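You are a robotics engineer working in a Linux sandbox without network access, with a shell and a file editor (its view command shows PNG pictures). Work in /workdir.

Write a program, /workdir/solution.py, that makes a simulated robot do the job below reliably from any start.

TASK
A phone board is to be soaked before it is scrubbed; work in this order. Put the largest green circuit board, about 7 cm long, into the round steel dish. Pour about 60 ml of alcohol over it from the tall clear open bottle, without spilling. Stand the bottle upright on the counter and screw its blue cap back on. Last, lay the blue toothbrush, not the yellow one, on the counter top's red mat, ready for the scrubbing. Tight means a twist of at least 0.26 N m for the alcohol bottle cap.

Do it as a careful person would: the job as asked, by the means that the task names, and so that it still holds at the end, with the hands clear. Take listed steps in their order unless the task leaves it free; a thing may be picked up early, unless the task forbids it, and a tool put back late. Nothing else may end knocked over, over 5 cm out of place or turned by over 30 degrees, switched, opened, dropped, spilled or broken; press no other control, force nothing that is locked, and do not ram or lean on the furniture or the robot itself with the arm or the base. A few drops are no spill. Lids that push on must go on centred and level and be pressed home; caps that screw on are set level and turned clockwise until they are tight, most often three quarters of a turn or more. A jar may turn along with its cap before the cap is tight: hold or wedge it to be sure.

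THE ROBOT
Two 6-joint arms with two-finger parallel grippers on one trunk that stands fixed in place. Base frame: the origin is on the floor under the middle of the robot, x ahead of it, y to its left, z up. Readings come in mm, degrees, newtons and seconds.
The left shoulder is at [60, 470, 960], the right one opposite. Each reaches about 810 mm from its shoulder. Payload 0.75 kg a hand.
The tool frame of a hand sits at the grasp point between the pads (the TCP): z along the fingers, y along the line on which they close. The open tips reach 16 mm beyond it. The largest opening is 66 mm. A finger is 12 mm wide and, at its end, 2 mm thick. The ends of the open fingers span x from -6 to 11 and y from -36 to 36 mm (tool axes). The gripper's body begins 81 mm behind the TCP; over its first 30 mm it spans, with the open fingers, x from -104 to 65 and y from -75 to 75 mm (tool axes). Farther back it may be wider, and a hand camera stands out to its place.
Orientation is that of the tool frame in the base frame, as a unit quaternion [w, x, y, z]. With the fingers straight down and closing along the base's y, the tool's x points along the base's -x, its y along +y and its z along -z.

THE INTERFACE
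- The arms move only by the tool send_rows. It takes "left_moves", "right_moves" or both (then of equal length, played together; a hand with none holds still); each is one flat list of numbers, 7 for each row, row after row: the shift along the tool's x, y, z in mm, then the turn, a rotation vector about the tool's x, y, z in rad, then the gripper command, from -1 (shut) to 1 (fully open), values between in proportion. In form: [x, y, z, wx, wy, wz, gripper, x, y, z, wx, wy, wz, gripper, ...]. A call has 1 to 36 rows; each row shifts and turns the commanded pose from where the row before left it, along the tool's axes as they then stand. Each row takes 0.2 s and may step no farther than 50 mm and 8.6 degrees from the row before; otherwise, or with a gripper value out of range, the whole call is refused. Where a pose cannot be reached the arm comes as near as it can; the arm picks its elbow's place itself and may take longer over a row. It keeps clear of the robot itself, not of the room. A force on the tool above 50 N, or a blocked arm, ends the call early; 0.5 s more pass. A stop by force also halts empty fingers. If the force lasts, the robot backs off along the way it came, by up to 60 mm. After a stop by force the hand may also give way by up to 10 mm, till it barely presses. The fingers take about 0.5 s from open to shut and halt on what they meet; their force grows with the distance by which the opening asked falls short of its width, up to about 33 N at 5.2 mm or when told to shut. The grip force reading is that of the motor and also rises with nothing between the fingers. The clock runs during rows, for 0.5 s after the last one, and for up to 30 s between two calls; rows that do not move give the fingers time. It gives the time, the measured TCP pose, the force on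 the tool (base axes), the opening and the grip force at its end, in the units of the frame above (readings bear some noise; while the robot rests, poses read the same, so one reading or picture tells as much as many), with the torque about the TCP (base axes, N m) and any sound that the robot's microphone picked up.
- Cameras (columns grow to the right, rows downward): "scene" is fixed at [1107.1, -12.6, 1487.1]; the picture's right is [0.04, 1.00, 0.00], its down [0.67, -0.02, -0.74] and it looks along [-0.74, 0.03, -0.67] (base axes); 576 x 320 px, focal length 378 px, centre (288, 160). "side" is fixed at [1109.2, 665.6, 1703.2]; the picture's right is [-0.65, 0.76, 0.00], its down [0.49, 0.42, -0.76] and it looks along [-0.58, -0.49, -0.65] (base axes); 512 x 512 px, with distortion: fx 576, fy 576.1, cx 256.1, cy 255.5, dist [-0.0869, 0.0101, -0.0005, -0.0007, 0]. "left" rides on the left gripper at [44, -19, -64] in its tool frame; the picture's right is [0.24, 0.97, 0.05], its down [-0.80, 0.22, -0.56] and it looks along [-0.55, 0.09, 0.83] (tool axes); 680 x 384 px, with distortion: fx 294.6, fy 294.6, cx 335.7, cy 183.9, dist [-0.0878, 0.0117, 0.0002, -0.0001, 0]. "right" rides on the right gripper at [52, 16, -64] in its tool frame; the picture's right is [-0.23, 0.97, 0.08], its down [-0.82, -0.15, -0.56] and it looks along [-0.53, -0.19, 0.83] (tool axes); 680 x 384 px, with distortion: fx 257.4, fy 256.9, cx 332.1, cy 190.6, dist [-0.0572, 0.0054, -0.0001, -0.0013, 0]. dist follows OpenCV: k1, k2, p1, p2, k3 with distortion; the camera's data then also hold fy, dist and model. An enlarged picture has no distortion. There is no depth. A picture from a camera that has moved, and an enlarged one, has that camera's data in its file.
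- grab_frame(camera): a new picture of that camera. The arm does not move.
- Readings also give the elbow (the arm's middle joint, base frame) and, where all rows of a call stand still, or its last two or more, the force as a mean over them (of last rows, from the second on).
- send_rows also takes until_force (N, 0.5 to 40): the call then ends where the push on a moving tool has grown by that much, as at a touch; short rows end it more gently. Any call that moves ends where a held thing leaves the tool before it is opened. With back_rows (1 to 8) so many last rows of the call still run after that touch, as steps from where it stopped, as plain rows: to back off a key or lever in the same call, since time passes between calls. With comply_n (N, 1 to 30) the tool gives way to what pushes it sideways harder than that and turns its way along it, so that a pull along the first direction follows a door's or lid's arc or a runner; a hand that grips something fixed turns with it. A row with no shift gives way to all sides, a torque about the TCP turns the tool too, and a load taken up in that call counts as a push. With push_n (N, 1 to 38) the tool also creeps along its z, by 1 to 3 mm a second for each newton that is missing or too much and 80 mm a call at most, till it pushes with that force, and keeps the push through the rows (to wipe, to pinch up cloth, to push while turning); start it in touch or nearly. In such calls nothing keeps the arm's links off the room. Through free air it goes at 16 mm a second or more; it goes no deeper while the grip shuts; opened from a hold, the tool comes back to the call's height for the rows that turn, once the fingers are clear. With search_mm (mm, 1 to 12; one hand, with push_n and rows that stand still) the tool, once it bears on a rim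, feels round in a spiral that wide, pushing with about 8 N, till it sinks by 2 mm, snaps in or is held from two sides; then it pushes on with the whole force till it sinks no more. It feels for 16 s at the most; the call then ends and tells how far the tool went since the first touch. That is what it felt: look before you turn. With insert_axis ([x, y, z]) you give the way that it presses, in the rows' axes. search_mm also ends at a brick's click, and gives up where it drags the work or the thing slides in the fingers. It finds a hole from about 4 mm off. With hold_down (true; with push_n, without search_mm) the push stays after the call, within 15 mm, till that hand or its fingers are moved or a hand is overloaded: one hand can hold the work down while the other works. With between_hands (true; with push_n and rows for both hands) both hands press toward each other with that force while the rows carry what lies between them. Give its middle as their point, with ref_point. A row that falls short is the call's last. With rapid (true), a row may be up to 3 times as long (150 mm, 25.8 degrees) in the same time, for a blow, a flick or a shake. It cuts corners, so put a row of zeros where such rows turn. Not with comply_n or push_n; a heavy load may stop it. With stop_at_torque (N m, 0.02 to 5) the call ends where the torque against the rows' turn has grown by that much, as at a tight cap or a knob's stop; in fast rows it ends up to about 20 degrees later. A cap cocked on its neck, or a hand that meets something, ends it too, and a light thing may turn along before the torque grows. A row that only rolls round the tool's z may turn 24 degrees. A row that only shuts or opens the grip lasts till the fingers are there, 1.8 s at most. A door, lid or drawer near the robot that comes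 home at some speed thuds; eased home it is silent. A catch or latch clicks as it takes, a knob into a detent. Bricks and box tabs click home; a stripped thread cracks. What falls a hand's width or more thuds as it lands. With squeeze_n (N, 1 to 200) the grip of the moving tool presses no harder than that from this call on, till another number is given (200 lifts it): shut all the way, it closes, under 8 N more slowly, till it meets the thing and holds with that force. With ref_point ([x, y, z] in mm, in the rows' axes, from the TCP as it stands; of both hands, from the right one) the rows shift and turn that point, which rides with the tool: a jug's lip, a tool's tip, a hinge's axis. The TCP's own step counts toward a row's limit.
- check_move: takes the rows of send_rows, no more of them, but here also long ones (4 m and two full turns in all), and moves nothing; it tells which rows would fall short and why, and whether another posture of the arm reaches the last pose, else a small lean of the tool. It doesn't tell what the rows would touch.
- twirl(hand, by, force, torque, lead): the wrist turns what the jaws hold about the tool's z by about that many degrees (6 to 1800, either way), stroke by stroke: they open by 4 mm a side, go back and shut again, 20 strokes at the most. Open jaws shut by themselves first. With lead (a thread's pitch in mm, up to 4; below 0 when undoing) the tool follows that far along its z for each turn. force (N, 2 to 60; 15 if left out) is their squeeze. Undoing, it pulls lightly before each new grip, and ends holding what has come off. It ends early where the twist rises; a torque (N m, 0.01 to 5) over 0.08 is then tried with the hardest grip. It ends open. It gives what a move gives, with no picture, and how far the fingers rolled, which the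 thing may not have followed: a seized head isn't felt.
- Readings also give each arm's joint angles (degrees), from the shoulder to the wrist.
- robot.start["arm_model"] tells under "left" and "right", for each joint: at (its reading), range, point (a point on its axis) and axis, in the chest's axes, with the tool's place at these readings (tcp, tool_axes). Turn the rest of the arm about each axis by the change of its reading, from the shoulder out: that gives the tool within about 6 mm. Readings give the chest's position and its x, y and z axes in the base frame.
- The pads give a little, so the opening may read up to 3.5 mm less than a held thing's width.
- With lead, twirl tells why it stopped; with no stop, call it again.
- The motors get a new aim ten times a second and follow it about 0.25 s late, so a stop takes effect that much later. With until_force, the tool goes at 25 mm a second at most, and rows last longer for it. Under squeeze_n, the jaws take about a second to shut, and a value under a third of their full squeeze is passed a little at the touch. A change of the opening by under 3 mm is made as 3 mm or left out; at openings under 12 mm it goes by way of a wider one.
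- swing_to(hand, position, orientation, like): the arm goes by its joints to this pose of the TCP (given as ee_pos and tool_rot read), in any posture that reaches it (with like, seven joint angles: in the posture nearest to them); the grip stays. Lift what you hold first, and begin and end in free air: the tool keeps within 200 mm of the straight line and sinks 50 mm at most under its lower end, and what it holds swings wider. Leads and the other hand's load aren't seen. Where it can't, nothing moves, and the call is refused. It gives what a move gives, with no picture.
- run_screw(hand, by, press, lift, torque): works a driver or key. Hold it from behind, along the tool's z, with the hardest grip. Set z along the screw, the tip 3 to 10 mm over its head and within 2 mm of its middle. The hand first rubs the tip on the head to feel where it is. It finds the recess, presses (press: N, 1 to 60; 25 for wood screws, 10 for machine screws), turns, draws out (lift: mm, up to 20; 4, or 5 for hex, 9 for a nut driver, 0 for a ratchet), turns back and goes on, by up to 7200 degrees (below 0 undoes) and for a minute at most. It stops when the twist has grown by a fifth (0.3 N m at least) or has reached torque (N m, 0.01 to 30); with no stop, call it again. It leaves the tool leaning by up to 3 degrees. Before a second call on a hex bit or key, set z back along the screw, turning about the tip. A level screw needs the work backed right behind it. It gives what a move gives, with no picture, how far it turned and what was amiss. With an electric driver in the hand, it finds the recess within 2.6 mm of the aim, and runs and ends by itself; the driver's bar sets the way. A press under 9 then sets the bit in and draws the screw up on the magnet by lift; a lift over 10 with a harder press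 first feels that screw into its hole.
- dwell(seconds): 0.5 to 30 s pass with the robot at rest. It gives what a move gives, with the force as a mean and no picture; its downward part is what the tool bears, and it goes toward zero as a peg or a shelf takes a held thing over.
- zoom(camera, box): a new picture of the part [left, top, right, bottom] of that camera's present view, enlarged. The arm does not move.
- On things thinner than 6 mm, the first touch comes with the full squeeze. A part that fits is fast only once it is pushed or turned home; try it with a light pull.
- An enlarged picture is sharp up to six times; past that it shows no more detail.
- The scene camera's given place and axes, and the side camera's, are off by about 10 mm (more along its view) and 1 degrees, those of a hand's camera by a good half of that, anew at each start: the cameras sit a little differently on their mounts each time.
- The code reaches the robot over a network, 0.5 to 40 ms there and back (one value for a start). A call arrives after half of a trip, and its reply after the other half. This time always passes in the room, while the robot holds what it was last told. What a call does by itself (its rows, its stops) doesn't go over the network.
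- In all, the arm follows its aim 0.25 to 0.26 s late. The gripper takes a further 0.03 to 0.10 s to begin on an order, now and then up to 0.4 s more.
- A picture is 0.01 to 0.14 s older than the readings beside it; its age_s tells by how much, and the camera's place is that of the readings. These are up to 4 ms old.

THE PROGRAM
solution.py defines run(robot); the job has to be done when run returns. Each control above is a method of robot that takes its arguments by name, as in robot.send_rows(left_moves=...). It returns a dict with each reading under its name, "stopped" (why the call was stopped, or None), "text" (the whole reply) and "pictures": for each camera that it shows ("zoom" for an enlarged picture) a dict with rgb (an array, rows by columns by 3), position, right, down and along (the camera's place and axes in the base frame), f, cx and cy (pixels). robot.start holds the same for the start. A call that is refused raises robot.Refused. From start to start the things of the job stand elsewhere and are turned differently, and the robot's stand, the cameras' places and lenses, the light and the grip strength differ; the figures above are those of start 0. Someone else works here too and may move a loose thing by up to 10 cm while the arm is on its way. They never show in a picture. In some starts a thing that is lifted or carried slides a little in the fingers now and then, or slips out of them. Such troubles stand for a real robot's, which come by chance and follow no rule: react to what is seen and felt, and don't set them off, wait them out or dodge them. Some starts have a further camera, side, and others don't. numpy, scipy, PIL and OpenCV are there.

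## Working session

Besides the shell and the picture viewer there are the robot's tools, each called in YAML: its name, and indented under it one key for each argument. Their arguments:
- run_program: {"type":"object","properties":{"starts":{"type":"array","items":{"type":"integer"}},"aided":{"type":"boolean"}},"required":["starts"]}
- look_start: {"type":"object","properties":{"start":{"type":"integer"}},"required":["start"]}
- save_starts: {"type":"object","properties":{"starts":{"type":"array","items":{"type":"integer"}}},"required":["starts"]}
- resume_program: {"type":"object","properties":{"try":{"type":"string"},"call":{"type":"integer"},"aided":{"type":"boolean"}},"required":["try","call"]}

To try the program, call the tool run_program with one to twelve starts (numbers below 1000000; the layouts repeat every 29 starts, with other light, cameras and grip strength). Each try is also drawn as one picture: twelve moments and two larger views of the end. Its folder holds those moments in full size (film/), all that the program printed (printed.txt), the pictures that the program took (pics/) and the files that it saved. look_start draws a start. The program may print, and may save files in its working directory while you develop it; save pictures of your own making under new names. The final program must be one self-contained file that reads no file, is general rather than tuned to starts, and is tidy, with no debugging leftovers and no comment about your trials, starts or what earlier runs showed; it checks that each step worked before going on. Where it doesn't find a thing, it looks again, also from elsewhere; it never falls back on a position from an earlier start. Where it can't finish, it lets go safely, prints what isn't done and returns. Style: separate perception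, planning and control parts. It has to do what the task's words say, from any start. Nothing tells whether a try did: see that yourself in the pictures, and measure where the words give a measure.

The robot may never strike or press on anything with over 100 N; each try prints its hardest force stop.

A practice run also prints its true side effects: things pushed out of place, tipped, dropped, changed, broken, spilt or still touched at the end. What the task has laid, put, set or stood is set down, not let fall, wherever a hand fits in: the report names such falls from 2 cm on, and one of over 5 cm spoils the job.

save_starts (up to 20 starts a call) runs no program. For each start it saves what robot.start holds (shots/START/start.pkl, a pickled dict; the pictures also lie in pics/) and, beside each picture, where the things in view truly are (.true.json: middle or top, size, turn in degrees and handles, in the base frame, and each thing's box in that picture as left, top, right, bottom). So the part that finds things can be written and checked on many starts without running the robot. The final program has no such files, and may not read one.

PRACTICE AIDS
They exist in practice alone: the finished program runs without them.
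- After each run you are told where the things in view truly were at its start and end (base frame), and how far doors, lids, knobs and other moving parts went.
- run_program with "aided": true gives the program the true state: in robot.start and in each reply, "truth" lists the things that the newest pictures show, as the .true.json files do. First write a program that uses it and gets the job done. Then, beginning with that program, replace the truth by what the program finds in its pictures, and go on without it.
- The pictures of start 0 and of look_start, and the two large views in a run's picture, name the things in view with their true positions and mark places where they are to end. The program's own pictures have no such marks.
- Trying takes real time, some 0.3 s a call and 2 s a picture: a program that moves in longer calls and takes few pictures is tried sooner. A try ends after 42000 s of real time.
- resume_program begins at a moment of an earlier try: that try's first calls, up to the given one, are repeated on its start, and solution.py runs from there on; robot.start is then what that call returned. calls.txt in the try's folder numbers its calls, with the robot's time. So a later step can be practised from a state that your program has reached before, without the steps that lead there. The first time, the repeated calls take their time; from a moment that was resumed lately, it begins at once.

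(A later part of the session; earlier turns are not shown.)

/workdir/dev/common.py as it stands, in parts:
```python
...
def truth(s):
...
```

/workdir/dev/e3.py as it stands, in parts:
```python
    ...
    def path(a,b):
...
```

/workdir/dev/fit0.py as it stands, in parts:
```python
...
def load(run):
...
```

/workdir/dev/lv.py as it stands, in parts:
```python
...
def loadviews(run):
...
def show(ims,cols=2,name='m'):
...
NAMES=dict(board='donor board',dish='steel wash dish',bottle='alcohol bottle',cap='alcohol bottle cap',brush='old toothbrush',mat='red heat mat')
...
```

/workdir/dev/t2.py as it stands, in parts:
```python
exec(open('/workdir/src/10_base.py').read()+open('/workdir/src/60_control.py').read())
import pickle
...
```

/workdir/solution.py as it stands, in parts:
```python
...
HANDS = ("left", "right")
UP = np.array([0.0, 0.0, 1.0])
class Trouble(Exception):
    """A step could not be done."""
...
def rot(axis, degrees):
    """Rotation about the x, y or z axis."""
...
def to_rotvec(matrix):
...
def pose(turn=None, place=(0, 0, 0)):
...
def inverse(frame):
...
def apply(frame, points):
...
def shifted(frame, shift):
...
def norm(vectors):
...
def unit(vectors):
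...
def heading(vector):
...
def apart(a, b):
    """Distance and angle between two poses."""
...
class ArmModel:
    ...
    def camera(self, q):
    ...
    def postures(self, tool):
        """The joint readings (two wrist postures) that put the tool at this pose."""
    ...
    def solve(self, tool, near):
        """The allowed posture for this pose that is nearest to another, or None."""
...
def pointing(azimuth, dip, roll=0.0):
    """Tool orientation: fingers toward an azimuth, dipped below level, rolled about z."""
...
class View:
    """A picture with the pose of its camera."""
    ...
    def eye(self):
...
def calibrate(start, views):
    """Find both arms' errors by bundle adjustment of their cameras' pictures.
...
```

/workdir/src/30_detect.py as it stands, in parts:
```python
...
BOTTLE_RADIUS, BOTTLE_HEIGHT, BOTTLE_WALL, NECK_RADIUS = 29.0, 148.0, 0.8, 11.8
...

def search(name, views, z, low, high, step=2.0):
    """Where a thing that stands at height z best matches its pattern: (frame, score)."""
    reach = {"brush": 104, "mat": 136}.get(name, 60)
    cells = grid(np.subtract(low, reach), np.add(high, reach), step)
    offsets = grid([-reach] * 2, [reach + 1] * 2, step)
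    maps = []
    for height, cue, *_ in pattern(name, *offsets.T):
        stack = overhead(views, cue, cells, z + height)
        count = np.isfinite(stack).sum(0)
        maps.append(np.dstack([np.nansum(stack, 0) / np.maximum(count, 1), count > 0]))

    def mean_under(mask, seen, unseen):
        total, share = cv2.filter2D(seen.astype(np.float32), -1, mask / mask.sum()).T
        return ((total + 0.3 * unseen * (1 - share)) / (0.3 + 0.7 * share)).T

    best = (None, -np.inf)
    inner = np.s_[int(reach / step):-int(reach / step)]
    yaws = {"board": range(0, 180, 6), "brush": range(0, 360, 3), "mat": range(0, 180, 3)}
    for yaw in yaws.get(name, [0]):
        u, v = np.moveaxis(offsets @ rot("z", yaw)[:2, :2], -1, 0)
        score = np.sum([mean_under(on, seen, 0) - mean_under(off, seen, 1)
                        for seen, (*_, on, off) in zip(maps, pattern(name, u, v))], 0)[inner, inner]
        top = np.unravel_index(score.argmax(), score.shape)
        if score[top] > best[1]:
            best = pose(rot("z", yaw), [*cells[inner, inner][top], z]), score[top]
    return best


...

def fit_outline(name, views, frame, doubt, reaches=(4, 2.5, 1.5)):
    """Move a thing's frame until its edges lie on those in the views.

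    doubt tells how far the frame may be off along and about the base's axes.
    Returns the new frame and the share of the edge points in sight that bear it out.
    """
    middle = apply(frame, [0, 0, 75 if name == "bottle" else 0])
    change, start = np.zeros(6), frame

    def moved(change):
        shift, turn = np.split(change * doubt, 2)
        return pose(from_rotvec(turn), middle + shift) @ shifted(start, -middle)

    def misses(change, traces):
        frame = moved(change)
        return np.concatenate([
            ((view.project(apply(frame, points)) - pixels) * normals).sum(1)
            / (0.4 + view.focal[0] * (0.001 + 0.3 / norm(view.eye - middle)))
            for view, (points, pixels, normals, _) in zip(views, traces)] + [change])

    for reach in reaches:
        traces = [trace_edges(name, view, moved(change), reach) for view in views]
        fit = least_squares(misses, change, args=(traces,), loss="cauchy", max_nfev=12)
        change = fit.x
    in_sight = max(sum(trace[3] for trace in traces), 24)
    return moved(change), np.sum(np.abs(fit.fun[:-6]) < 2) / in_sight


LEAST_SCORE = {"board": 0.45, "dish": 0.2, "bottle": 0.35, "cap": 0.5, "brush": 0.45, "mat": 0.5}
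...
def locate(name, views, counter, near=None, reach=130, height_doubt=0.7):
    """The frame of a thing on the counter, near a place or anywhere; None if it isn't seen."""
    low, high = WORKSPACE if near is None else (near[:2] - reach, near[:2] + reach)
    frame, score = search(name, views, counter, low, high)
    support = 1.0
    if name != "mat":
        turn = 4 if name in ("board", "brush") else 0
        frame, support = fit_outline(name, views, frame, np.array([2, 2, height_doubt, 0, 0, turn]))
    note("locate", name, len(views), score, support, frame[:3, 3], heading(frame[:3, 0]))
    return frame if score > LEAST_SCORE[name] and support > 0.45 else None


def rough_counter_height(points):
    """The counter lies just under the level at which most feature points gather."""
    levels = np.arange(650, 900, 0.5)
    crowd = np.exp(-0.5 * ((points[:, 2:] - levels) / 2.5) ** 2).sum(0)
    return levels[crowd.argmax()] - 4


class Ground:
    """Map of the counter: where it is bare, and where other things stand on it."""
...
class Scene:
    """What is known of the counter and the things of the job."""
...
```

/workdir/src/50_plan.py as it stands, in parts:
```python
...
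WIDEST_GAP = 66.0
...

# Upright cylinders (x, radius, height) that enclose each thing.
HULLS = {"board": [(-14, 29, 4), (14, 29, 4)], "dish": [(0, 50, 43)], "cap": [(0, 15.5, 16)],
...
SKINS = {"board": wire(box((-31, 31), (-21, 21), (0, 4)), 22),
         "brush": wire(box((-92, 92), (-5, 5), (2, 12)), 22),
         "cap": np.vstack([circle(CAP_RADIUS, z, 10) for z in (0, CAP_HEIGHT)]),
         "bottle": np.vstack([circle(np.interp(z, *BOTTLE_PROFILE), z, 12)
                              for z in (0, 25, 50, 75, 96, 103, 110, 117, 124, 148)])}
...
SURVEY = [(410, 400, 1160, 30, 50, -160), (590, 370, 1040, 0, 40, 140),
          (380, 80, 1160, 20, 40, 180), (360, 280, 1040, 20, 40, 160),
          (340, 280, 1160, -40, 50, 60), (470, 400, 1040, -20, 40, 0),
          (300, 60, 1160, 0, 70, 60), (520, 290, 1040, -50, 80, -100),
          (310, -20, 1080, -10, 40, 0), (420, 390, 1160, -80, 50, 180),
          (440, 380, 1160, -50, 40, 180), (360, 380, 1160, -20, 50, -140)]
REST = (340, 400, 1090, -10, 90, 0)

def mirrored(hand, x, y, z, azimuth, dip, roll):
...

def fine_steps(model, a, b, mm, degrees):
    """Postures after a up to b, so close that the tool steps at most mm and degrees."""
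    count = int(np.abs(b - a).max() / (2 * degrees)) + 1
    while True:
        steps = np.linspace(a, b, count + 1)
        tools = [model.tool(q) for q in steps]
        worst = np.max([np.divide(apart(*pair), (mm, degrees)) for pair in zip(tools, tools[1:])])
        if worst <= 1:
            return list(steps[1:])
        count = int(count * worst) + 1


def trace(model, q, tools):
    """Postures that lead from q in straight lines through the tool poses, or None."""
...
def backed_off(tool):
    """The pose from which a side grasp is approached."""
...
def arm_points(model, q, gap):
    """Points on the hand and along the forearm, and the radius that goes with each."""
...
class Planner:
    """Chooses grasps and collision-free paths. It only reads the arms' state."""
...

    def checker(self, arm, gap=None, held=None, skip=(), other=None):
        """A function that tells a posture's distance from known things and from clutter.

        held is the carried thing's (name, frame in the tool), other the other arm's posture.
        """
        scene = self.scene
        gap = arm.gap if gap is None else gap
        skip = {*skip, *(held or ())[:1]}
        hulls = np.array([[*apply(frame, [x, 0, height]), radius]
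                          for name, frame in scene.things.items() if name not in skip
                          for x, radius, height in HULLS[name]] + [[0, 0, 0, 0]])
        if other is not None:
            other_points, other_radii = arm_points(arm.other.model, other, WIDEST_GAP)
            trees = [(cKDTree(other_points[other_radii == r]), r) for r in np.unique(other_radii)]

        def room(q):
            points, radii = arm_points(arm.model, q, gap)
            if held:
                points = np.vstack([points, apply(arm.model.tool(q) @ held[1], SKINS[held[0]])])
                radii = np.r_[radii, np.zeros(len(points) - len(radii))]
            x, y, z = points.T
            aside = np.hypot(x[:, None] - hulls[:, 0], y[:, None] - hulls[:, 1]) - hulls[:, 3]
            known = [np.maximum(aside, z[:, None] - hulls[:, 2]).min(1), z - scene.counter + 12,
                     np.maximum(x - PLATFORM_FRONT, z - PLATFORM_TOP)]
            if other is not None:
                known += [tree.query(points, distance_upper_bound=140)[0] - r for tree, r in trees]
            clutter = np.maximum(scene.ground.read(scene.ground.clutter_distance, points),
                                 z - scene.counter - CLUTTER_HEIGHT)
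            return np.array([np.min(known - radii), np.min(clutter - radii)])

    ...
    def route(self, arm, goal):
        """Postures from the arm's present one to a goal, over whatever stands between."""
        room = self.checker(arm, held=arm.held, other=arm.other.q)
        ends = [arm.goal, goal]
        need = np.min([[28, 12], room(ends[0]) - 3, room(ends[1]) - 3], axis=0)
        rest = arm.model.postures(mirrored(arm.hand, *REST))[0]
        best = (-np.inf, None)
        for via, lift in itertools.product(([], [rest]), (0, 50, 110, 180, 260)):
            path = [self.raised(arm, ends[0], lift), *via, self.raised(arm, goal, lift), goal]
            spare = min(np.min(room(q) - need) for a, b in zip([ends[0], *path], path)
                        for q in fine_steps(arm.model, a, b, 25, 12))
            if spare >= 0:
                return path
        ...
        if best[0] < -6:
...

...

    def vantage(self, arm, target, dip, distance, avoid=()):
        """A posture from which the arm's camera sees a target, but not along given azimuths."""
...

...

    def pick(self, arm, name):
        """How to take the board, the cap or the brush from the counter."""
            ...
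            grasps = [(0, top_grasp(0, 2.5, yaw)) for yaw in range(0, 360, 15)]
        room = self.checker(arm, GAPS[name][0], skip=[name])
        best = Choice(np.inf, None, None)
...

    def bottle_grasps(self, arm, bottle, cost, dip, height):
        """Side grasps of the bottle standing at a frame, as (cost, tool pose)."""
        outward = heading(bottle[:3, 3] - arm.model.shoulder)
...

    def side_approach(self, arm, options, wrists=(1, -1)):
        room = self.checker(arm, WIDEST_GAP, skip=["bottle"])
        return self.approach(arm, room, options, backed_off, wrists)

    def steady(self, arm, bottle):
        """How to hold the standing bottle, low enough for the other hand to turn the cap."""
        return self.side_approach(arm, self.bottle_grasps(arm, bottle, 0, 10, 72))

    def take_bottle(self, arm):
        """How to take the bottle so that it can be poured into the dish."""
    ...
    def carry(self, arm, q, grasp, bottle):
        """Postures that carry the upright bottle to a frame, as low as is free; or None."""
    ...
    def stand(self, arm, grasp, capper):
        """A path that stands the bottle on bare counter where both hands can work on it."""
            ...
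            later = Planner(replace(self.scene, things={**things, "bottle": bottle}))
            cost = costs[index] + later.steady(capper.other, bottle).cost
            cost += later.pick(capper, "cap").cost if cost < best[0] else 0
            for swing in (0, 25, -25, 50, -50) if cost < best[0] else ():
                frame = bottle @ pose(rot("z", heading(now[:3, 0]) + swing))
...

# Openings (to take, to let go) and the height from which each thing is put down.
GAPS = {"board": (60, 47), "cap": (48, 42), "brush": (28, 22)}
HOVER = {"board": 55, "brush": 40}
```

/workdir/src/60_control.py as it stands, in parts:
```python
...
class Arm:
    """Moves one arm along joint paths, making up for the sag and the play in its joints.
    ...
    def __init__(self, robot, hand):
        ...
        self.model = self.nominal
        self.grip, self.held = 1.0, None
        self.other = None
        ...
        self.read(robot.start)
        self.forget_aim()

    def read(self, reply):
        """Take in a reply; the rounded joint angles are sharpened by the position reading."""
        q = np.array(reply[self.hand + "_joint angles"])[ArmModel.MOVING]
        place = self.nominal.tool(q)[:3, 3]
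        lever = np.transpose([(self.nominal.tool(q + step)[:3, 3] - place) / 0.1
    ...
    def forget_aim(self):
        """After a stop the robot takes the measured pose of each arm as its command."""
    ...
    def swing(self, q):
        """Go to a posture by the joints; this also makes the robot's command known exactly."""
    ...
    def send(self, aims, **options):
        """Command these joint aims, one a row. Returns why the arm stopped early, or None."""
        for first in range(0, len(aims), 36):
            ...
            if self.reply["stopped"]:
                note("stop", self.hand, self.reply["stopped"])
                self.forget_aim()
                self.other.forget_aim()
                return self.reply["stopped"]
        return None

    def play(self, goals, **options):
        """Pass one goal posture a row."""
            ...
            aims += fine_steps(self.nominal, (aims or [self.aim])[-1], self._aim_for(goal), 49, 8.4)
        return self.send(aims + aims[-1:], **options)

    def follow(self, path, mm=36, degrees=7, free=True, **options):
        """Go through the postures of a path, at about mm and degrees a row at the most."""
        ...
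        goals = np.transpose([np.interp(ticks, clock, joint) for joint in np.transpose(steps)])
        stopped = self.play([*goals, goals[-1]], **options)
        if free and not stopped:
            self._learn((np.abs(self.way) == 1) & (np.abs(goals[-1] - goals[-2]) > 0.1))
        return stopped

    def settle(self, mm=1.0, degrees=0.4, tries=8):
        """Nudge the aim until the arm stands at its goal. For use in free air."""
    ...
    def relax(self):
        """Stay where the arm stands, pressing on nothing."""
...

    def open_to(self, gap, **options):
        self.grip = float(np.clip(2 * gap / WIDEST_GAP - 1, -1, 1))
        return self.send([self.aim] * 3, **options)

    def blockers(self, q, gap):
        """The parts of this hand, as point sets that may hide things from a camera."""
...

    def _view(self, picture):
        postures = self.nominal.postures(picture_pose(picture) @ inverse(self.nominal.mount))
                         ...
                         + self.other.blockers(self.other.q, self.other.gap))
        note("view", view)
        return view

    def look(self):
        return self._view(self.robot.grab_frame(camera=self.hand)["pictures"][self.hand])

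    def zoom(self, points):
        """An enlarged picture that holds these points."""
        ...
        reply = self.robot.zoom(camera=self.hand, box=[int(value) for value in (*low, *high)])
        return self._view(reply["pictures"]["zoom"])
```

```bash
cd /workdir && export OMP_NUM_THREADS=1 && python dev/p3.py 007_start22 && cp tmp/m.png tmp/m1.png && python - <<'E'
exec(open('/workdir/dev/lv.py').read())
V=[v for v in loadviews('007_start22')]
print([(v.name,v.rgb.shape) for v in V])
V=[v for v in V if v.name=='level']
show([V[0].rgb,V[-1].rgb],2)
E
```

```text
0 0.9308176100628931 [ 0.34  2.21 -1.52  0.  ] [-0.55  1.1  57.29]
74 0.9147286821705426 [-0.4   2.64 -1.47  0.  ] [-0.7   0.39 57.29]
77 0.9444444444444444 [-0.61  2.43 -1.75  0.  ] [-0.78  0.47 57.29]
80 0.9307692307692308 [-0.48  2.45 -1.26  0.  ] [-0.89  0.37 57.29]
83 0.90625 [-0.9   2.86 -1.76  0.  ] [-1.5   2.58 57.22]
86 0.90625 [-0.55  2.85 -1.72  0.  ] [-1.88  2.8  57.2 ]
[('level', (385, 680, 3)), ('pour', (385, 680, 3)), ('pour', (385, 680, 3)), ('pour', (385, 680, 3)), ('pour', (385, 680, 3)), ('level', (385, 680, 3)), ('pour', (385, 680, 3)), ('pour', (385, 680, 3)), ('pour', (385, 680, 3)), ('pour', (385, 680, 3)), ('level', (385, 680, 3)), ('pour', (385, 680, 3)), ('pour', (385, 680, 3)), ('pour', (385, 680, 3)), ('pour', (385, 680, 3)), ('level', (385, 680, 3)), ('pour', (385, 680, 3)), ('pour', (385, 680, 3)), ('pour', (385, 680, 3)), ('pour', (385, 680, 3)), ('level', (385, 680, 3)), ('pour', (385, 680, 3)), ('pour', (385, 680, 3)), ('pour', (385, 680, 3)), ('pour', (385, 680, 3)), ('level', (385, 680, 3))]
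```

View /workdir/tmp/m.png

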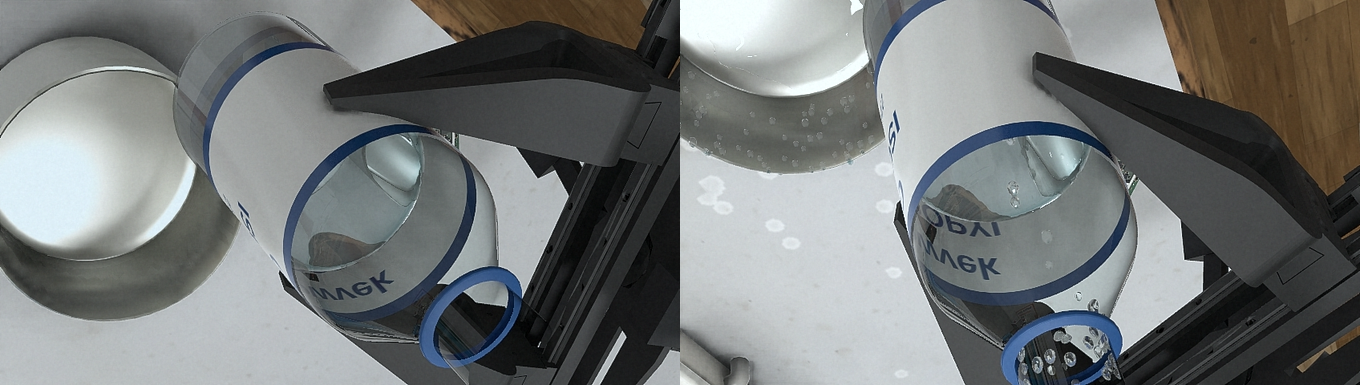

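View /workdir/tmp/m1.png

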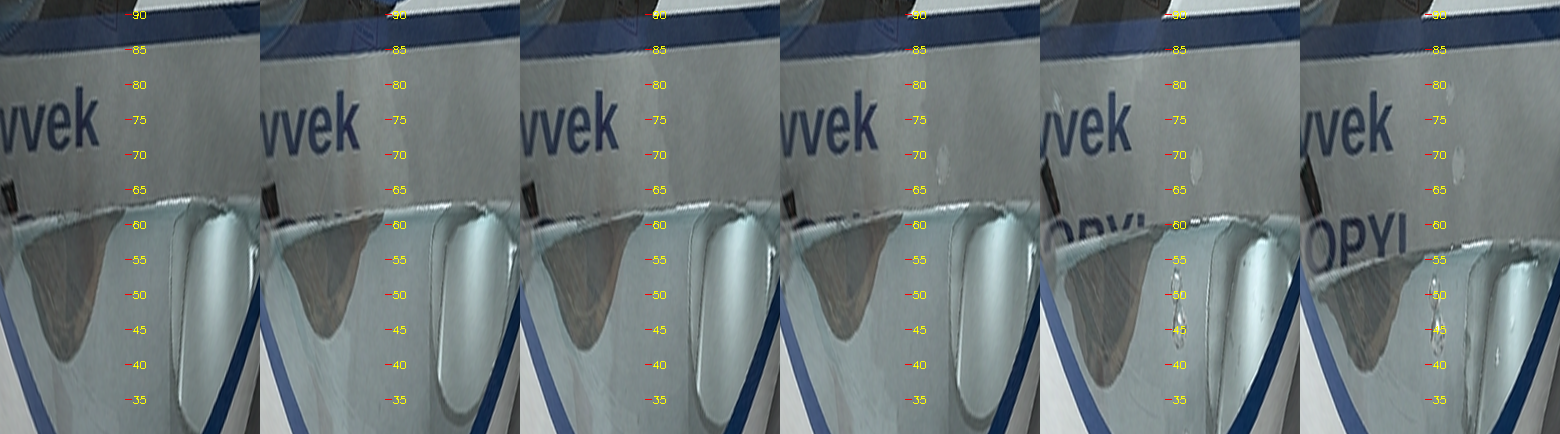

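```bash
cd /workdir && export OMP_NUM_THREADS=1 && python - <<'E'
exec(open('/workdir/dev/lv.py').read()); sys.path.insert(0,'dev'); from common import truth
for n,N in NAMES.items():
    S=np.array([truth(s)[N]['size'] for s in range(40)]); print(n,S.min(0),S.max(0))
print(truth(0)['alcohol bottle cap'],truth(0)['alcohol bottle'])
st,log=pickle.load(open('runs/007_start22/log.pkl','rb'))
for n,k,r in log[5:7]: print(n,r['text'][:600],[x for x in r])
E
```

```text
board [68. 43.  4.] [68. 43.  4.]
dish [100.  98.  42.] [100.  98.  42.]
bottle [ 58.  58. 148.] [ 58.  58. 148.]
cap [30. 30. 16.] [30. 30. 16.]
brush [184.  16.  14.] [184.  16.  14.]
mat [200.  96.] [200.  96.]
{'name': 'alcohol bottle cap', 'centre': [436.0, -152.0, 790.0], 'size': [30.0, 30.0, 16.0], 'yaw': 58.0, 'tilt': 0, 'foot_top_z': [782.0, 798.0], 'box': [171, 255, 184, 268]} {'name': 'alcohol bottle', 'centre': [395.0, -82.0, 856.0], 'size': [58.0, 58.0, 148.0], 'yaw': 21.0, 'tilt': 0, 'foot_top_z': [782.0, 930.0], 'box': [196, 216, 222, 275]}
send_rows t: 173.4
left_ee_pos: [357.3, 126.6, 915.3]
left_tool_rot: [0.489, 0.448, 0.66, -0.354]
left_ft_force: [8.2, -5.1, -10.5]
left_mean force: [9.52, -6.16, -12.52]
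left_wrist_torque: [-0.21, -0.08, -0.14]
left_finger_gap: 53.1
left_finger_force: 20.2
left_joint angles: [35.1, 15.7, 0.0, 135.5, 135.5, 51.8, -157.8]
left_elbow: [172.8, 389.9, 1233.1]
right_ee_pos: [342.4, -399.7, 1082.1]
right_tool_rot: [-0.007, -0.089, 0.996, 0.001]
right_ft_force: [1.7, -1.0, -0.9]
right_mean force: [1.38, 0.46, -0.67]
right_wrist_torque: [0.03, 0.33, 0.01]
right_finger_gap: 66.0
right_finger_force: 0.1
right_joi ['stopped', 'text', 't', 'left_ee_pos', 'left_tool_rot', 'left_ft_force', 'left_mean force', 'left_wrist_torque', 'left_finger_gap', 'left_finger_force', 'left_joint angles', 'left_elbow', 'right_ee_pos', 'right_tool_rot', 'right_ft_force', 'right_mean force', 'right_wrist_torque', 'right_finger_gap', 'right_finger_force', 'right_joint angles', 'right_elbow', "left joints allow a turn about the tool's z of", 'chest position', 'chest axes', 'truth', 'pictures']
send_rows t: 174.5
left_ee_pos: [357.5, 125.8, 917.2]
left_tool_rot: [0.491, 0.446, 0.658, -0.357]
left_ft_force: [-0.8, -0.9, -10.0]
left_mean force: [-0.58, -0.21, -10.55]
left_wrist_torque: [0.48, 0.07, 0.12]
left_finger_gap: 53.1
left_finger_force: 20.7
left_joint angles: [35.1, 15.7, 0.0, 135.4, 135.6, 52.2, -157.6]
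left_elbow: [172.8, 389.9, 1233.1]
right_ee_pos: [342.4, -399.7, 1082.1]
right_tool_rot: [-0.007, -0.089, 0.996, 0.001]
right_ft_force: [1.9, 0.2, -0.6]
right_mean force: [1.76, 0.15, -0.71]
right_wrist_torque: [0.03, 0.33, 0.03]
right_finger_gap: 66.0
right_finger_force: 0.1
right_join ['stopped', 'text', 't', 'left_ee_pos', 'left_tool_rot', 'left_ft_force', 'left_mean force', 'left_wrist_torque', 'left_finger_gap', 'left_finger_force', 'left_joint angles', 'left_elbow', 'right_ee_pos', 'right_tool_rot', 'right_ft_force', 'right_mean force', 'right_wrist_torque', 'right_finger_gap', 'right_finger_force', 'right_joint angles', 'right_elbow', "left joints allow a turn about the tool's z of", 'chest position', 'chest axes', 'truth', 'pictures']
```

```bash
cd /workdir && python - <<'E'
import re
def edit(p,*pairs):
    s=open(p).read()
    for a,b in zip(pairs[::2],pairs[1::2]):
        assert s.count(a)==1,(p,a,s.count(a)); s=s.replace(a,b)
    open(p,'w').write(s)
open('dev/ed.py','w').write('''def edit(p,*pairs):
    s=open(p).read()
    for a,b in zip(pairs[::2],pairs[1::2]):
        assert s.count(a)==1,(p,a,s.count(a)); s=s.replace(a,b)
    open(p,'w').write(s)
def cut(p,a,b,new):
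    s=open(p).read(); i=s.index(a); j=s.index(b,i+1) if b else len(s); open(p,'w').write(s[:i]+new+s[j:])
''')
edit('src/30_detect.py',
'def search(name, views, z, low, high, step=2.0):','def search(name, views, z, low, high, yaws, step=2.0):',
'''    yaws = {"board": range(0, 180, 6), "brush": range(0, 360, 3), "mat": range(0, 180, 3)}
    for yaw in yaws.get(name, [0]):''','    for yaw in yaws:',
'def fit_outline(name, views, frame, doubt, reaches=(4, 2.5, 1.5)):','def fit_outline(name, views, frame, doubt, reaches=(4, 2.5, 1.5), axes=np.eye(3)):',
"along and about the base's axes.","along and about the given axes.",
'shift, turn = np.split(change * doubt, 2)','shift, turn = (change * doubt).reshape(2, 3) @ axes.T',
'''    frame, score = search(name, views, counter, low, high)
''','''    yaws = {"board": range(0, 180, 6), "brush": range(0, 360, 3), "mat": range(0, 180, 3)}
    frame, score = search(name, views, counter, low, high, yaws.get(name, [0]))
''',
'def rough_counter_height','''def confirm(name, views, frame):
    """The refined frame of a thing that is still about where it was; otherwise None."""
    score, turn, reaches, found = np.inf, 0, (7, 3.5, 1.5), frame
    if name in ("board", "brush"):
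        found, score = search(name, views, frame[2, 3], frame[:2, 3] - 14, frame[:2, 3] + 15,
                              heading(frame[:3, 0]) + np.arange(-8, 9, 2))
        turn, reaches = 4, (4, 2.5, 1.5)
    found, support = fit_outline(name, views, found, [3, 3, 0.7, 0, 0, turn], reaches)
    note("confirm", name, score, support, (found - frame)[:3, 3], apart(found, frame)[1])
    same = score > LEAST_SCORE[name] and support > 0.5 and apart(found, frame)[0] < 11
    return found if same else None


def in_fingers(name, views, frame, tool):
    """The frame of a held thing, which may have slid between the pads; None if unsure."""
    found, support = fit_outline(name, views, frame, [4, 1, 4, 0.7, 5, 0.7], (6, 3, 1.5),
                                 tool[:3, :3])
    note("fingers", name, support, (inverse(tool) @ (found - frame) @ [0, 0, 70 * (name == "bottle"), 1])[:3], to_rotvec(found[:3, :3] @ frame[:3, :3].T) @ tool[:3, :3])
    return found if support > 0.5 else None


def rough_counter_height''')
edit('src/50_plan.py',
'''        held is the carried thing's (name, frame in the tool), other the other arm's posture.
''','''        held is the carried thing's (name, frame in the tool); others are postures that the
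        other arm is going to take.
''',
'skip=(), other=None):','skip=(), others=()):',
'''        if other is not None:
            other_points, other_radii = arm_points(arm.other.model, other, WIDEST_GAP)
            trees = [(cKDTree(other_points[other_radii == r]), r) for r in np.unique(other_radii)]
''','''        other_points, other_radii = map(np.concatenate, zip(*(
            arm_points(arm.other.model, q, WIDEST_GAP) for q in others or [arm.other.q])))
        trees = [(cKDTree(other_points[other_radii == r]), r) for r in np.unique(other_radii)]
''',
'''            if other is not None:
                known += [''','''            known += [''',
'''        room = self.checker(arm, held=arm.held, other=arm.other.q)
        ends =''','''        room = self.checker(arm, held=arm.held)
        ends =''',
'distance, avoid=()):','distance, avoid=(), others=()):',
'self.checker(arm, held=arm.held, other=arm.other.q)','self.checker(arm, held=arm.held, others=others)',
'''options, wrists=(1, -1)):
        room = self.checker(arm, WIDEST_GAP, skip=["bottle"])''','''options, wrists=(1, -1), others=()):
        room = self.checker(arm, WIDEST_GAP, skip=["bottle"], others=others)''',
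'''    def steady(self, arm, bottle):
        """How to hold the standing bottle, low enough for the other hand to turn the cap."""
        return self.side_approach(arm, self.bottle_grasps(arm, bottle, 0, 10, 72))
''','''    def steady(self, arm):
        """How to hold the standing bottle so that the other hand can take and turn the cap."""
        cap = self.pick(arm.other, "cap", [rest_posture(arm)])
        if cap.q is None:
            return cap
        grasps = self.bottle_grasps(arm, self.scene.things["bottle"], cap.cost, 10, 72)
        return self.side_approach(arm, grasps,
                                  others=[cap.q, arm.other.model.solve(cap.tool, cap.q)])
''',
'def pick(self, arm, name):','def pick(self, arm, name, others=()):',
'GAPS[name][0], skip=[name])','GAPS[name][0], skip=[name], others=others)',
'''later.steady(capper.other, bottle).cost
            cost += later.pick(capper, "cap").cost if cost < best[0] else 0
''','''later.steady(capper.other).cost
''',
'''        rest = arm.model.postures(mirrored(arm.hand, *REST))[0]
''','','([], [rest])','([], [rest_posture(arm)])',
'def fine_steps','''def rest_posture(arm):
    return arm.model.postures(mirrored(arm.hand, *REST))[0]


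def fine_steps''',
'REST = (340, 400, 1090, -10, 90, 0)','REST = (340, 400, 1090, -55, 90, 0)',
'''

# Openings (to take, to let go) and the height from which each thing is put down.
GAPS = {"board": (60, 47), "cap": (48, 42), "brush": (28, 22)}
HOVER = {"board": 55, "brush": 40}
''','',
'# Upright cylinders','''# Openings (to take, to let go) and the height from which each thing is put down.
GAPS = {"board": (60, 47), "cap": (48, 42), "brush": (28, 22), "bottle": (66, 66)}
HOVER = {"board": 46, "cap": 16, "brush": 30}
# Upright cylinders''')
edit('src/60_control.py',
'''"""Command these joint aims, one a row. Returns why the arm stopped early, or None."""''','''"""Command these joint aims, one a row."""''',
'''                note("stop", self.hand, self.reply["stopped"])
                self.forget_aim()
                self.other.forget_aim()
                return self.reply["stopped"]
        return None
''','''                self.forget_aim()
                self.other.forget_aim()
                raise Trouble(f"the {self.hand} arm stopped: {self.reply['stopped']}")
            if self.held and self.gap < self.least_gap:
                raise Trouble(f"the {self.held[0]} slipped from the {self.hand} hand")
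''',
'self.grip, self.held = 1.0, None','self.grip, self.held, self.least_gap = 1.0, None, 0.0',
'return self.send(aims + aims[-1:], **options)','self.send(aims + aims[-1:])',
'def play(self, goals, **options):','def play(self, goals):',
'free=True, **options):','free=True):',
'''        stopped = self.play([*goals, goals[-1]], **options)
        if free and not stopped:''','''        self.play([*goals, goals[-1]])
        if free:''',
'''        return stopped
''','''
    def line(self, *tools, mm=14, degrees=4, free=True):
        """Move the tool in straight lines through these poses."""
        path = trace(self.model, self.goal, tools)
        if path is None:
            raise Trouble(f"the {self.hand} arm doesn't reach")
        self.follow(path, mm, degrees, free)

    def touch_down(self, tool, beyond=8):
        """Lower the tool to a pose and on, until it or its load rests on something.

        Returns how high above that pose it came to rest.
        """
        for depth in range(0, beyond + 1, 2):
            self.line(shifted(tool, -depth * UP), mm=5, free=False)
            height = self.tool[2, 3] - tool[2, 3]
            note("touch", depth, (self.tool - tool)[:3, 3], self.reply[self.hand + "_ft_force"][2])
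            if height + depth > 1.8:
                break
        self.relax()
        return height
''',
'''    def open_to(self, gap, **options):
        self.grip = float(np.clip(2 * gap / WIDEST_GAP - 1, -1, 1))
        return self.send([self.aim] * 3, **options)
''','''    def open_to(self, gap):
        self.grip, self.held = 2 * gap / WIDEST_GAP - 1, None
        self.send([self.aim] * 3)

    def take_hold(self, name, frame, width, squeeze):
        """Shut the fingers on a thing of a known width, which they move to their middle."""
        self.grip = -1.0
        self.send([self.aim] * 5, squeeze_n=squeeze)
        note("hold", name, self.gap, (inverse(self.tool) @ frame)[:3, 3])
        if not 0.85 * width - 4 < self.gap < width + 4:
            raise Trouble(f"the {self.hand} hand missed the {name}")
        inside = inverse(self.tool) @ frame
        if name != "brush":
            inside[1, 3] = 0
        self.held, self.least_gap = (name, inside), 0.5 * self.gap - 2

    @property
    def load(self):
        """The frame of the held thing."""
        return self.tool @ self.held[1]
''',
'''    def _view(self, picture):''','''    def _view(self, picture, at_load):''',
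'''        note("view", view)
''','''        if self.held and not at_load:
            view.blockers.append(apply(self.load, SKINS[self.held[0]]))
        note("view", view)
''',
'''    def look(self):
        return self._view(self.robot.grab_frame(camera=self.hand)["pictures"][self.hand])''',
'''    def look(self, at_load=False):
        """A picture; what the hand holds is masked out unless that is what it looks at."""
        return self._view(self.robot.grab_frame(camera=self.hand)["pictures"][self.hand], at_load)''',
'reply["pictures"]["zoom"])','reply["pictures"]["zoom"], False)')
E
cat > src/70_job.py <<'E'
# ======================================================================================
# The job
# ======================================================================================

DOSE, LEAST_DOSE = 60.0, 54.0
CAP_TWIST = 0.38
# Width and squeeze with which each thing is held.
HOLDS = {"board": (42.4, 18), "bottle": (58, 25), "cap": (30, 18), "brush": (13, 18)}


class Job:
    """The steps of the job. Each can be begun anew after a Trouble."""

    def __init__(self, robot):
        self.robot = robot
        self.arms = self.left, self.right = [Arm(robot, hand) for hand in HANDS]
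        self.left.other, self.right.other = self.right, self.left
        self.scene = self.plan = None
        self.origins = {}
        self.full = None
        self.poured = 0.0

    # ---- looking ---------------------------------------------------------------------

    def survey(self):
        """Look at the counter from all round, calibrate the arms and find the things."""
        views = []
        for arm in self.arms:
            arm.swing(rest_posture(arm))
        for arm in self.arms:
            for place in SURVEY:
                arm.follow([arm.nominal.solve(mirrored(arm.hand, *place), arm.q)], 44, 7.8)
                views.append(arm.look())
            arm.follow([rest_posture(arm)], 44, 7.8)
        models, points, miss = calibrate(self.robot.start, views)[:3]
        if miss > 0.8:
            raise Trouble("the arms' pictures don't agree")
        for arm in self.arms:
            arm.model = models[arm.hand]
            for view in (view for view in views if view.hand == arm.hand):
                view.frame, view.blockers = arm.model.camera(view.q), arm.blockers(view.q, view.gap)[:4]
        rough = rough_counter_height(points)
        found = {name: locate(name, views, rough, height_doubt=5) for name in LEAST_SCORE}
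        things = {name: frame for name, frame in found.items() if frame is not None}
        if "mat" not in things or len(things) < 4:
            raise Trouble(f"not found: {', '.join(found.keys() - things.keys())}")
        counter = np.median([frame[2, 3] for name, frame in things.items() if name != "mat"])
        for frame in things.values():
            frame[2, 3] = counter
        self.scene = Scene(counter, Ground(views, counter, things), things)
        self.plan = Planner(self.scene)
        for name in found.keys() - things.keys():
            self.seek(name)

    def seek(self, name):
        """Look for a thing from several sides: near where it was, then all over the counter."""
        things, counter = self.scene.things, self.scene.counter
        free = [arm for arm in self.arms if not arm.held]
        if name in things:
            near = things[name][:3, 3]
            arm = min(free, key=lambda arm: norm(arm.tool[:3, 3] - near))
            views = []
            for _ in range(3):
                avoid = [heading(near - view.eye) for view in views]
                self.go(arm, self.plan.vantage(arm, near, 62, 340, avoid))
                views.append(arm.look())
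                found = locate(name, views, counter, near, 150) if len(views) > 1 else None
                if found is not None:
                    things[name] = found
                    return
        views = []
        for arm in free:
            self.go_to_rest(*free)
            for place in SURVEY[::2]:
                self.go(arm, arm.model.postures(mirrored(arm.hand, *place))[0])
                views.append(arm.look())
        found = locate(name, views, counter)
        if found is None:
            raise Trouble(f"the {name} is nowhere to be seen")
        things[name] = found

    def recheck(self, name, views):
        """Update a thing's place. Returns its small move as a frame, or None after a large one."""
        before = self.scene.things[name]
        found = confirm(name, views, before)
        if found is None:
            self.seek(name)
            found = self.scene.things[name]
        self.scene.things[name] = found
        return found @ inverse(before) if np.all(np.less(apart(found, before), 11)) else None

    # ---- moving ----------------------------------------------------------------------

    def go(self, arm, q):
        if np.abs(q - arm.goal).max() > 0.05:
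            arm.follow(self.plan.route(arm, q), *((24, 6) if arm.held else (38, 7.5)))

    def go_to_rest(self, *arms):
        for arm in arms:
            self.go(arm, rest_posture(arm))

    def come_to(self, arm, name, choose):
        """Go to where a chosen approach to a thing begins; returns the pose in which it ends."""
        for _ in range(4):
            choice = choose()
            if choice.q is None:
                raise Trouble(f"the {arm.hand} hand can't get at the {name}")
            self.go(arm, choice.q)
            move = self.recheck(name, [arm.look()])
            if move is not None:
                return move @ choice.tool
        raise Trouble(f"the {name} doesn't stay in its place")

    def take_hold(self, arm, name):
        arm.take_hold(name, self.scene.things[name], *HOLDS[name])
        self.origins[name] = self.scene.things.pop(name)

    def pick_up(self, arm, name):
        arm.open_to(GAPS[name][0])
        tool = self.come_to(arm, name, lambda: self.plan.pick(arm, name))
        arm.line(shifted(tool, 22 * UP))
        arm.settle()
        move = self.recheck(name, [arm.look()])
        if move is None:
            raise Trouble(f"the {name} was moved")
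        arm.touch_down(move @ tool)
        self.take_hold(arm, name)
        arm.line(shifted(arm.tool, 25 * UP), mm=8)

    def grip_bottle(self, arm, choose):
        arm.open_to(WIDEST_GAP)
        tool = self.come_to(arm, "bottle", choose)
        arm.line(shifted(tool, -48 * unit(tool[:3, 2] * [1, 1, 0])))
        arm.settle()
        move = self.recheck("bottle", [arm.look()])
        if move is None:
            raise Trouble("the bottle was moved")
        arm.line(move @ tool, mm=8)
        arm.settle()
        self.take_hold(arm, "bottle")

    def let_go_of_bottle(self, arm):
        self.scene.things["bottle"] = pose(None, [*arm.load[:2, 3], self.scene.counter])
        arm.open_to(WIDEST_GAP)
        arm.line(backed_off(arm.tool), mm=10)

    def let_go(self, arm, rise):
        arm.open_to(GAPS[arm.held[0]][1])
        arm.line(shifted(arm.tool, rise * UP), mm=10)

    def check_load(self, arm):
        """See how the held thing sits in the fingers."""
        found = in_fingers(arm.held[0], [arm.look(at_load=True)], arm.load, arm.tool)
        if found is not None:
            arm.held = arm.held[0], inverse(arm.tool) @ found

    def holder(self, name):
        return next((arm for arm in self.arms if arm.held and arm.held[0] == name), None)

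    # ---- the steps -------------------------------------------------------------------

    def put_board_in_dish(self):
        arm = self.holder("board")
        if arm is None:
            arm = min(self.arms, key=lambda arm: self.plan.pick(arm, "board").cost)
            self.go_to_rest(arm.other)
            self.pick_up(arm, "board")
        tool = self.come_to(arm, "dish", lambda: self.plan.place(arm, "board", inverse(arm.held[1])))
        arm.line(shifted(tool, 40 * UP))
        arm.settle()
        arm.line(shifted(tool, 8 * UP), mm=6)
        arm.settle()
        if arm.touch_down(tool, beyond=2) > 8:
            raise Trouble("the board doesn't go into the dish")
        self.let_go(arm, 60)
        note("in dish", arm.look())
        self.go_to_rest(arm)

    def measure(self, arm):
        """The millilitres in the bottle that this arm holds upright, seen by the other."""
        view = arm.other.zoom(apply(arm.load, 1.15 * SKINS["bottle"]))
        in_fingers("bottle", [view], arm.load, arm.tool)
        note("level", view, arm.load)
        return 150

    def pour(self):
        arm = self.holder("bottle")
        if arm is None:
            arm = self.right if self.plan.take_bottle(self.right).cost < 20 else min(
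                self.arms, key=lambda arm: self.plan.take_bottle(arm).cost)
            self.go_to_rest(arm.other)
            note("standing", self, arm)
            self.grip_bottle(arm, lambda: self.plan.take_bottle(arm))
        self.check_load(arm)
        frames = self.plan.pour(arm, arm.goal, inverse(arm.held[1]))
        if frames is None:
            raise Trouble("the bottle can't be brought over the dish")
        arm.follow(self.plan.carry(arm, arm.goal, inverse(arm.held[1]), frames(0)), 12, 4)
        self.check_load(arm)
        grasp = inverse(arm.held[1])
        swept = trace(arm.model, arm.goal, [frames(tilt) @ grasp for tilt in range(0, 97, 8)])
        self.go(arm.other, self.plan.vantage(arm.other, apply(arm.load, 70 * UP), 50, 250,
                                             others=swept[::2]))
        self.recheck("dish", [arm.other.look()])
        self.full = self.measure(arm)
        note("pour", self, arm, frames)

    def stand_bottle(self):
        arm = self.holder("bottle")
        if arm:
            self.go_to_rest(arm.other)
            self.check_load(arm)
            path = self.plan.stand(arm, inverse(arm.held[1]), self.right)
            tool = arm.model.tool(path[-1])
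            arm.follow([q for q in path if arm.model.tool(q)[2, 3] > tool[2, 3] + 6], 12, 4)
            arm.settle()
            arm.touch_down(tool)
            self.let_go_of_bottle(arm)
            self.recheck("bottle", [arm.look()])

    def screw_cap_on(self):
        holder, capper = self.left, self.right
        self.go_to_rest(capper)
        self.grip_bottle(holder, lambda: self.plan.steady(holder))
        self.scene.things["bottle"] = bottle = pose(None, holder.load[:3, 3])
        self.pick_up(capper, "cap")
        self.check_load(capper)
        turn = pointing(heading(bottle[:3, 3] - capper.model.shoulder), 90)

        def on_lip(bottle):
            return pose(turn, apply(bottle, BOTTLE_HEIGHT * UP) - turn @ capper.held[1][:3, 3])

        self.go(capper, capper.model.postures(shifted(on_lip(bottle), 22 * UP))[0])
        for height in (10, 4):
            bottle, support = fit_outline("bottle", [capper.look()], bottle, [3, 3, 1, 1, 1, 0], (6, 3, 1.5))
            note("neck", support, apply(bottle, 148 * UP), bottle[:3, 2] * 57)
            capper.line(shifted(on_lip(bottle), height * UP))
            capper.settle(0.6)
        capper.touch_down(on_lip(bottle), beyond=16)
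        capper.read(self.robot.twirl(hand=capper.hand, by=900, force=30, torque=CAP_TWIST, lead=3))
        note("twirl", capper.reply, (capper.tool - on_lip(bottle))[:3, 3])
        capper.forget_aim()
        self.let_go(capper, 30)
        note("capped", capper.look())
        capper.swing(capper.goal)
        self.go_to_rest(capper)
        self.let_go_of_bottle(holder)
        self.go_to_rest(holder)

    def lay_brush_on_mat(self):
        arm = self.right
        if not arm.held:
            self.pick_up(arm, "brush")
        choice = self.plan.place(arm, "brush", inverse(arm.held[1]))
        self.go(arm, choice.q)
        arm.line(shifted(choice.tool, 8 * UP))
        arm.settle()
        arm.touch_down(choice.tool)
        self.scene.things["brush"] = pose(rot("z", heading(arm.load[:3, 0])),
                                          [*arm.load[:2, 3], self.scene.counter + 2])
        self.let_go(arm, 40)
        self.recheck("brush", [arm.look()])
        self.go_to_rest(arm)


def run(robot):
    job = Job(robot)
    for step in (job.survey, job.put_board_in_dish, job.pour, job.stand_bottle, job.screw_cap_on,
                 job.lay_brush_on_mat):
        note("step", step.__name__, job)
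        step()
E
cat > dev/hook.py <<'E'


import pickle as _pk, os as _os, traceback as _tb, time as _time
np.set_printoptions(precision=1,suppress=True,linewidth=190,legacy='1.25')
_N=[]; _F=open('notes.txt','w'); _S=int(_os.getcwd().split('start')[-1].split('_')[0]) if 'start' in _os.getcwd() else 0
def _fmt(x):
    if isinstance(x,View): return f'V{x.n}'
    if isinstance(x,(float,np.floating)): return f'{x:.2f}'
    if isinstance(x,np.ndarray) and x.shape==(4,4): return str(x[:3,3])
    if isinstance(x,dict): return str(x.get('stopped'))+' | '+' / '.join(l for l in x['text'].split('\n') if not l.startswith(('left','right','chest','truth')))[:500]
    return str(x) if not callable(x) and not isinstance(x,(Job,Arm)) else ''
_X={}
def note(tag,*a):
    if tag=='view':
        v=a[0]; v.n=len(_rec.log); _N.append((tag,v.n,v)); return
    _N.append((tag,len(_rec.log),*[('V',x.n) if isinstance(x,View) else x for x in a if not callable(x) and not isinstance(x,(Job,Arm,dict))]))
    print(len(_rec.log),_rec.t,tag,*map(_fmt,a),file=_F,flush=True)
    if tag=='step': _save(a[1],a[0])
    if tag in _X: _X[tag](*a)
def _save(job,name):
    if job.scene is None: return
    d=dict(call=len(_rec.log),arms=[{k:(v.__dict__ if isinstance(v,ArmModel) else v) for k,v in a.__dict__.items() if k not in('robot','other','reply')} for a in job.arms],scene=(job.scene.counter,job.scene.ground.__dict__,job.scene.things),job={k:v for k,v in job.__dict__.items() if k not in('robot','arms','left','right','scene','plan')})
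    _pk.dump(d,open(f'state_{name}.pkl','wb'))
class _Rec:
    def __init__(s,r): s._r=r; s.log=[]; s.start=r.start; s.Refused=r.Refused; s.t=0
    def __getattr__(s,n):
        f=getattr(s._r,n)
        def g(**k):
            try: r=f(**k)
            except s.Refused as e:
                s.log.append((n,k,str(e))); raise
            s.t=r.get('t',s.t); s.log.append((n,k,{**r,'pictures':None,'wall':_time.time()})); return r
        return g
_run=run
def run(robot):
    global _rec
    _rec=_Rec(robot)
    try: _run(_rec)
    except Exception: print(_tb.format_exc(),file=_F,flush=True); print(_tb.format_exc()[-120:])
    finally:
        _pk.dump((robot.start,_rec.log),open('log.pkl','wb'))
        _pk.dump([(*n[:2],{k:v for k,v in n[2].__dict__.items() if k not in('cues','hidden')}) if n[0]=='view' else n for n in _N],open('notes.pkl','wb'))
E
cat > dev/x1.py <<'E'
def _standing(job,arm):
    B=job.scene.things['bottle']; av=[]
    for dip in (52,44):
        job.go(arm,job.plan.vantage(arm,apply(B,70*UP),dip,240,av)); v=arm.zoom(apply(B,1.15*SKINS['bottle'])); av.append(heading(B[:3,3]-v.eye)); note('level',v,B)
def _pour(job,arm,frames):
    g=inverse(arm.held[1]); arm.line(*[frames(t)@g for t in range(6,61,6)],mm=14,degrees=4); arm.settle()
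    v=arm.other.look(); in_fingers('bottle',[v],arm.load,arm.tool); confirm('dish',[v],job.scene.things['dish']); note('tilted',v); job.check_load(arm); confirm('dish',[arm.look()],job.scene.things['dish'])
    g=inverse(arm.held[1]); arm.line(*[frames(t)@g for t in range(54,-1,-6)],mm=14,degrees=4); job.measure(arm)
_X.update(standing=_standing,pour=_pour)
E
cat >> dev/lv.py <<'E'
def notes(run):
    N=pickle.load(open(glob.glob(f'/workdir/runs/{run}')[0]+'/notes.pkl','rb')); V={}
    for n in N:
        if n[0]=='view': v=View.__new__(View); v.__dict__=n[2]; V[n[1]]=v
    return [(n[0],n[1],*[V[x[1]] if isinstance(x,tuple) and x[:1]==('V',) else x for x in n[2:]]) for n in N if n[0]!='view'],V
E
cat src/*.py dev/hook.py dev/x1.py > solution.py; python -m pyflakes solution.py 2>&1 | head; export OMP_NUM_THREADS=1; (python dev/p10.py $(seq 0 14) > tmp/a.txt 2>&1 & python dev/p10.py $(seq 15 28) > tmp/b.txt 2>&1; wait); cat tmp/a.txt tmp/b.txt | grep -E "inf|Err|stand"
```

```text
python3.13: No module named pyflakes
3 board:23 take:0 46 62 74 95 135 58 (stand 3s) [392. -16.] cap:5 brush:44 
6 board:2 take:0 52 62 80 95 135 44 (stand 3s) [420. -58.] cap:1 brush:29 
7 board:1 take:inf takeL:0 66 62 -84 -85 -45 12 [322. -44.] cap:0 brush:18 
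8 board:1 take:8 42 74 28 45 105 inf stand:0 (stand 2s) cap:0 brush:55 (brush 2s) 
9 board:1 take:0 46 62 11 25 -14 47 (stand 5s) [ 476. -114.] cap:1 brush:18 
10 board:0 take:0 34 62 10 45 105 63 (stand 5s) [434. -58.] cap:1 brush:33 
11 board:0 take:0 52 62 70 95 135 18 (stand 2s) [ 420. -114.] cap:0 brush:28 
12 board:2 take:0 52 62 9 14 75 75 (stand 3s) [ 476. -100.] cap:4 brush:50 
13 board:38 take:0 46 62 72 90 29 67 (stand 4s) [350. -58.] cap:4 brush:46 
14 board:19 take:0 24 62 13 44 -14 44 (stand 6s) [ 462. -114.] cap:1 brush:19 
15 board:10 take:0 51 62 65 89 29 101 (stand 2s) [ 476. -100.] cap:4 brush:25 
17 board:0 take:0 42 62 3 30 -29 28 (stand 2s) [ 448. -114.] cap:1 brush:13 
20 board:92 take:inf takeL:0 67 62 -86 -85 -45 43 (stand 3s) [336.  12.] cap:0 brush:49 
26 board:2 take:0 52 62 73 95 135 36 (stand 2s) [434. -72.] cap:1 brush:29 
27 board:4 take:0 71 62 63 120 59 35 (stand 2s) [ 448. -128.] cap:1 brush:17 
28 board:3 take:2 60 62 72 105 45 35 (stand 5s) [ 322. -128.] cap:0 brush:3 
```

run_program:
  starts: [21]
  aided: true

```text
start 21: the program ran to its end; ended at 127 s after 68 calls; force stops 0; side effects: the hand isn't clear of donor board; picture: runs/009_start21/film.png
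truly, at the start (base frame, mm): donor board middle [410.0, 194.0, 776.0], turned 96.0 degrees; steel wash dish middle [454.0, 71.0, 796.0], turned 65.0 degrees; alcohol bottle middle [317.0, -79.0, 848.0], turned 29.0 degrees; repair counter top [623.0, 127.0, 775.0], turned 90.0 degrees; old toothbrush middle [400.0, -235.0, 782.0], turned -93.0 degrees; red heat mat top [573.0, -116.0, 776.0], turned 90.0 degrees; alcohol bottle cap middle [347.0, -180.0, 782.0], turned 83.0 degrees; dispenser dish middle [593.0, -347.0, 873.0], slid to -0.0 (shut 0.0, open 5.0); alcohol dispenser middle [593.0, -347.0, 819.0], turned 120.0 degrees; flux tub lid middle [627.0, -269.0, 804.0], turned 75.0 degrees; flux tub middle [627.0, -269.0, 790.0], turned 75.0 degrees; toothbrush middle [634.0, -117.0, 784.0], turned 91.0 degrees; hot-air station plug middle [588.0, -433.0, 807.0], turned 90.0 degrees; cross screwdriver middle [621.0, 34.0, 831.0], turned 90.0 degrees; black glue cap middle [542.0, 124.0, 787.0], turned -90.0 degrees; black glue tube middle [542.0, 79.0, 782.0], turned -90.0 degrees
truly, at the end (base frame, mm): donor board middle [413.0, 168.0, 776.0], turned 96.0 degrees; steel wash dish middle [454.0, 71.0, 796.0], turned 65.0 degrees; alcohol bottle middle [317.0, -79.0, 848.0], turned 29.0 degrees; repair counter top [623.0, 127.0, 775.0], turned 90.0 degrees; old toothbrush middle [400.0, -235.0, 782.0], turned -93.0 degrees; red heat mat top [573.0, -116.0, 776.0], turned 90.0 degrees; black glue cap middle [542.0, 124.0, 787.0], turned -90.0 degrees; black glue tube middle [542.0, 79.0, 782.0], turned -90.0 degrees; clear glue cap middle [577.0, 124.0, 787.0], turned -90.0 degrees; screen warmer plug middle [577.0, 296.0, 807.0], turned 90.0 degrees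; clear glue tube middle [577.0, 80.0, 782.0], turned -90.0 degrees; hex screwdriver middle [620.0, 103.0, 831.0], turned 90.0 degrees; tripoint screwdriver middle [623.0, 82.0, 831.0], turned 90.0 degrees; screwdriver block middle [622.0, 69.0, 796.0], turned 90.0 degrees; star screwdriver middle [624.0, 59.0, 831.0], turned 90.0 degrees; cell charger plug middle [577.0, 385.0, 807.0], turned 90.0 degrees
truly, parts that move: dispenser dish slides from 0 (shut) to 5 (open) mm: -0 at the start, -0 to -0 on the way, -0 at the end
eft arm stopped: stopped in row 4 (left hand): the held thing left the tool; the commanded pose is now the measured one
```

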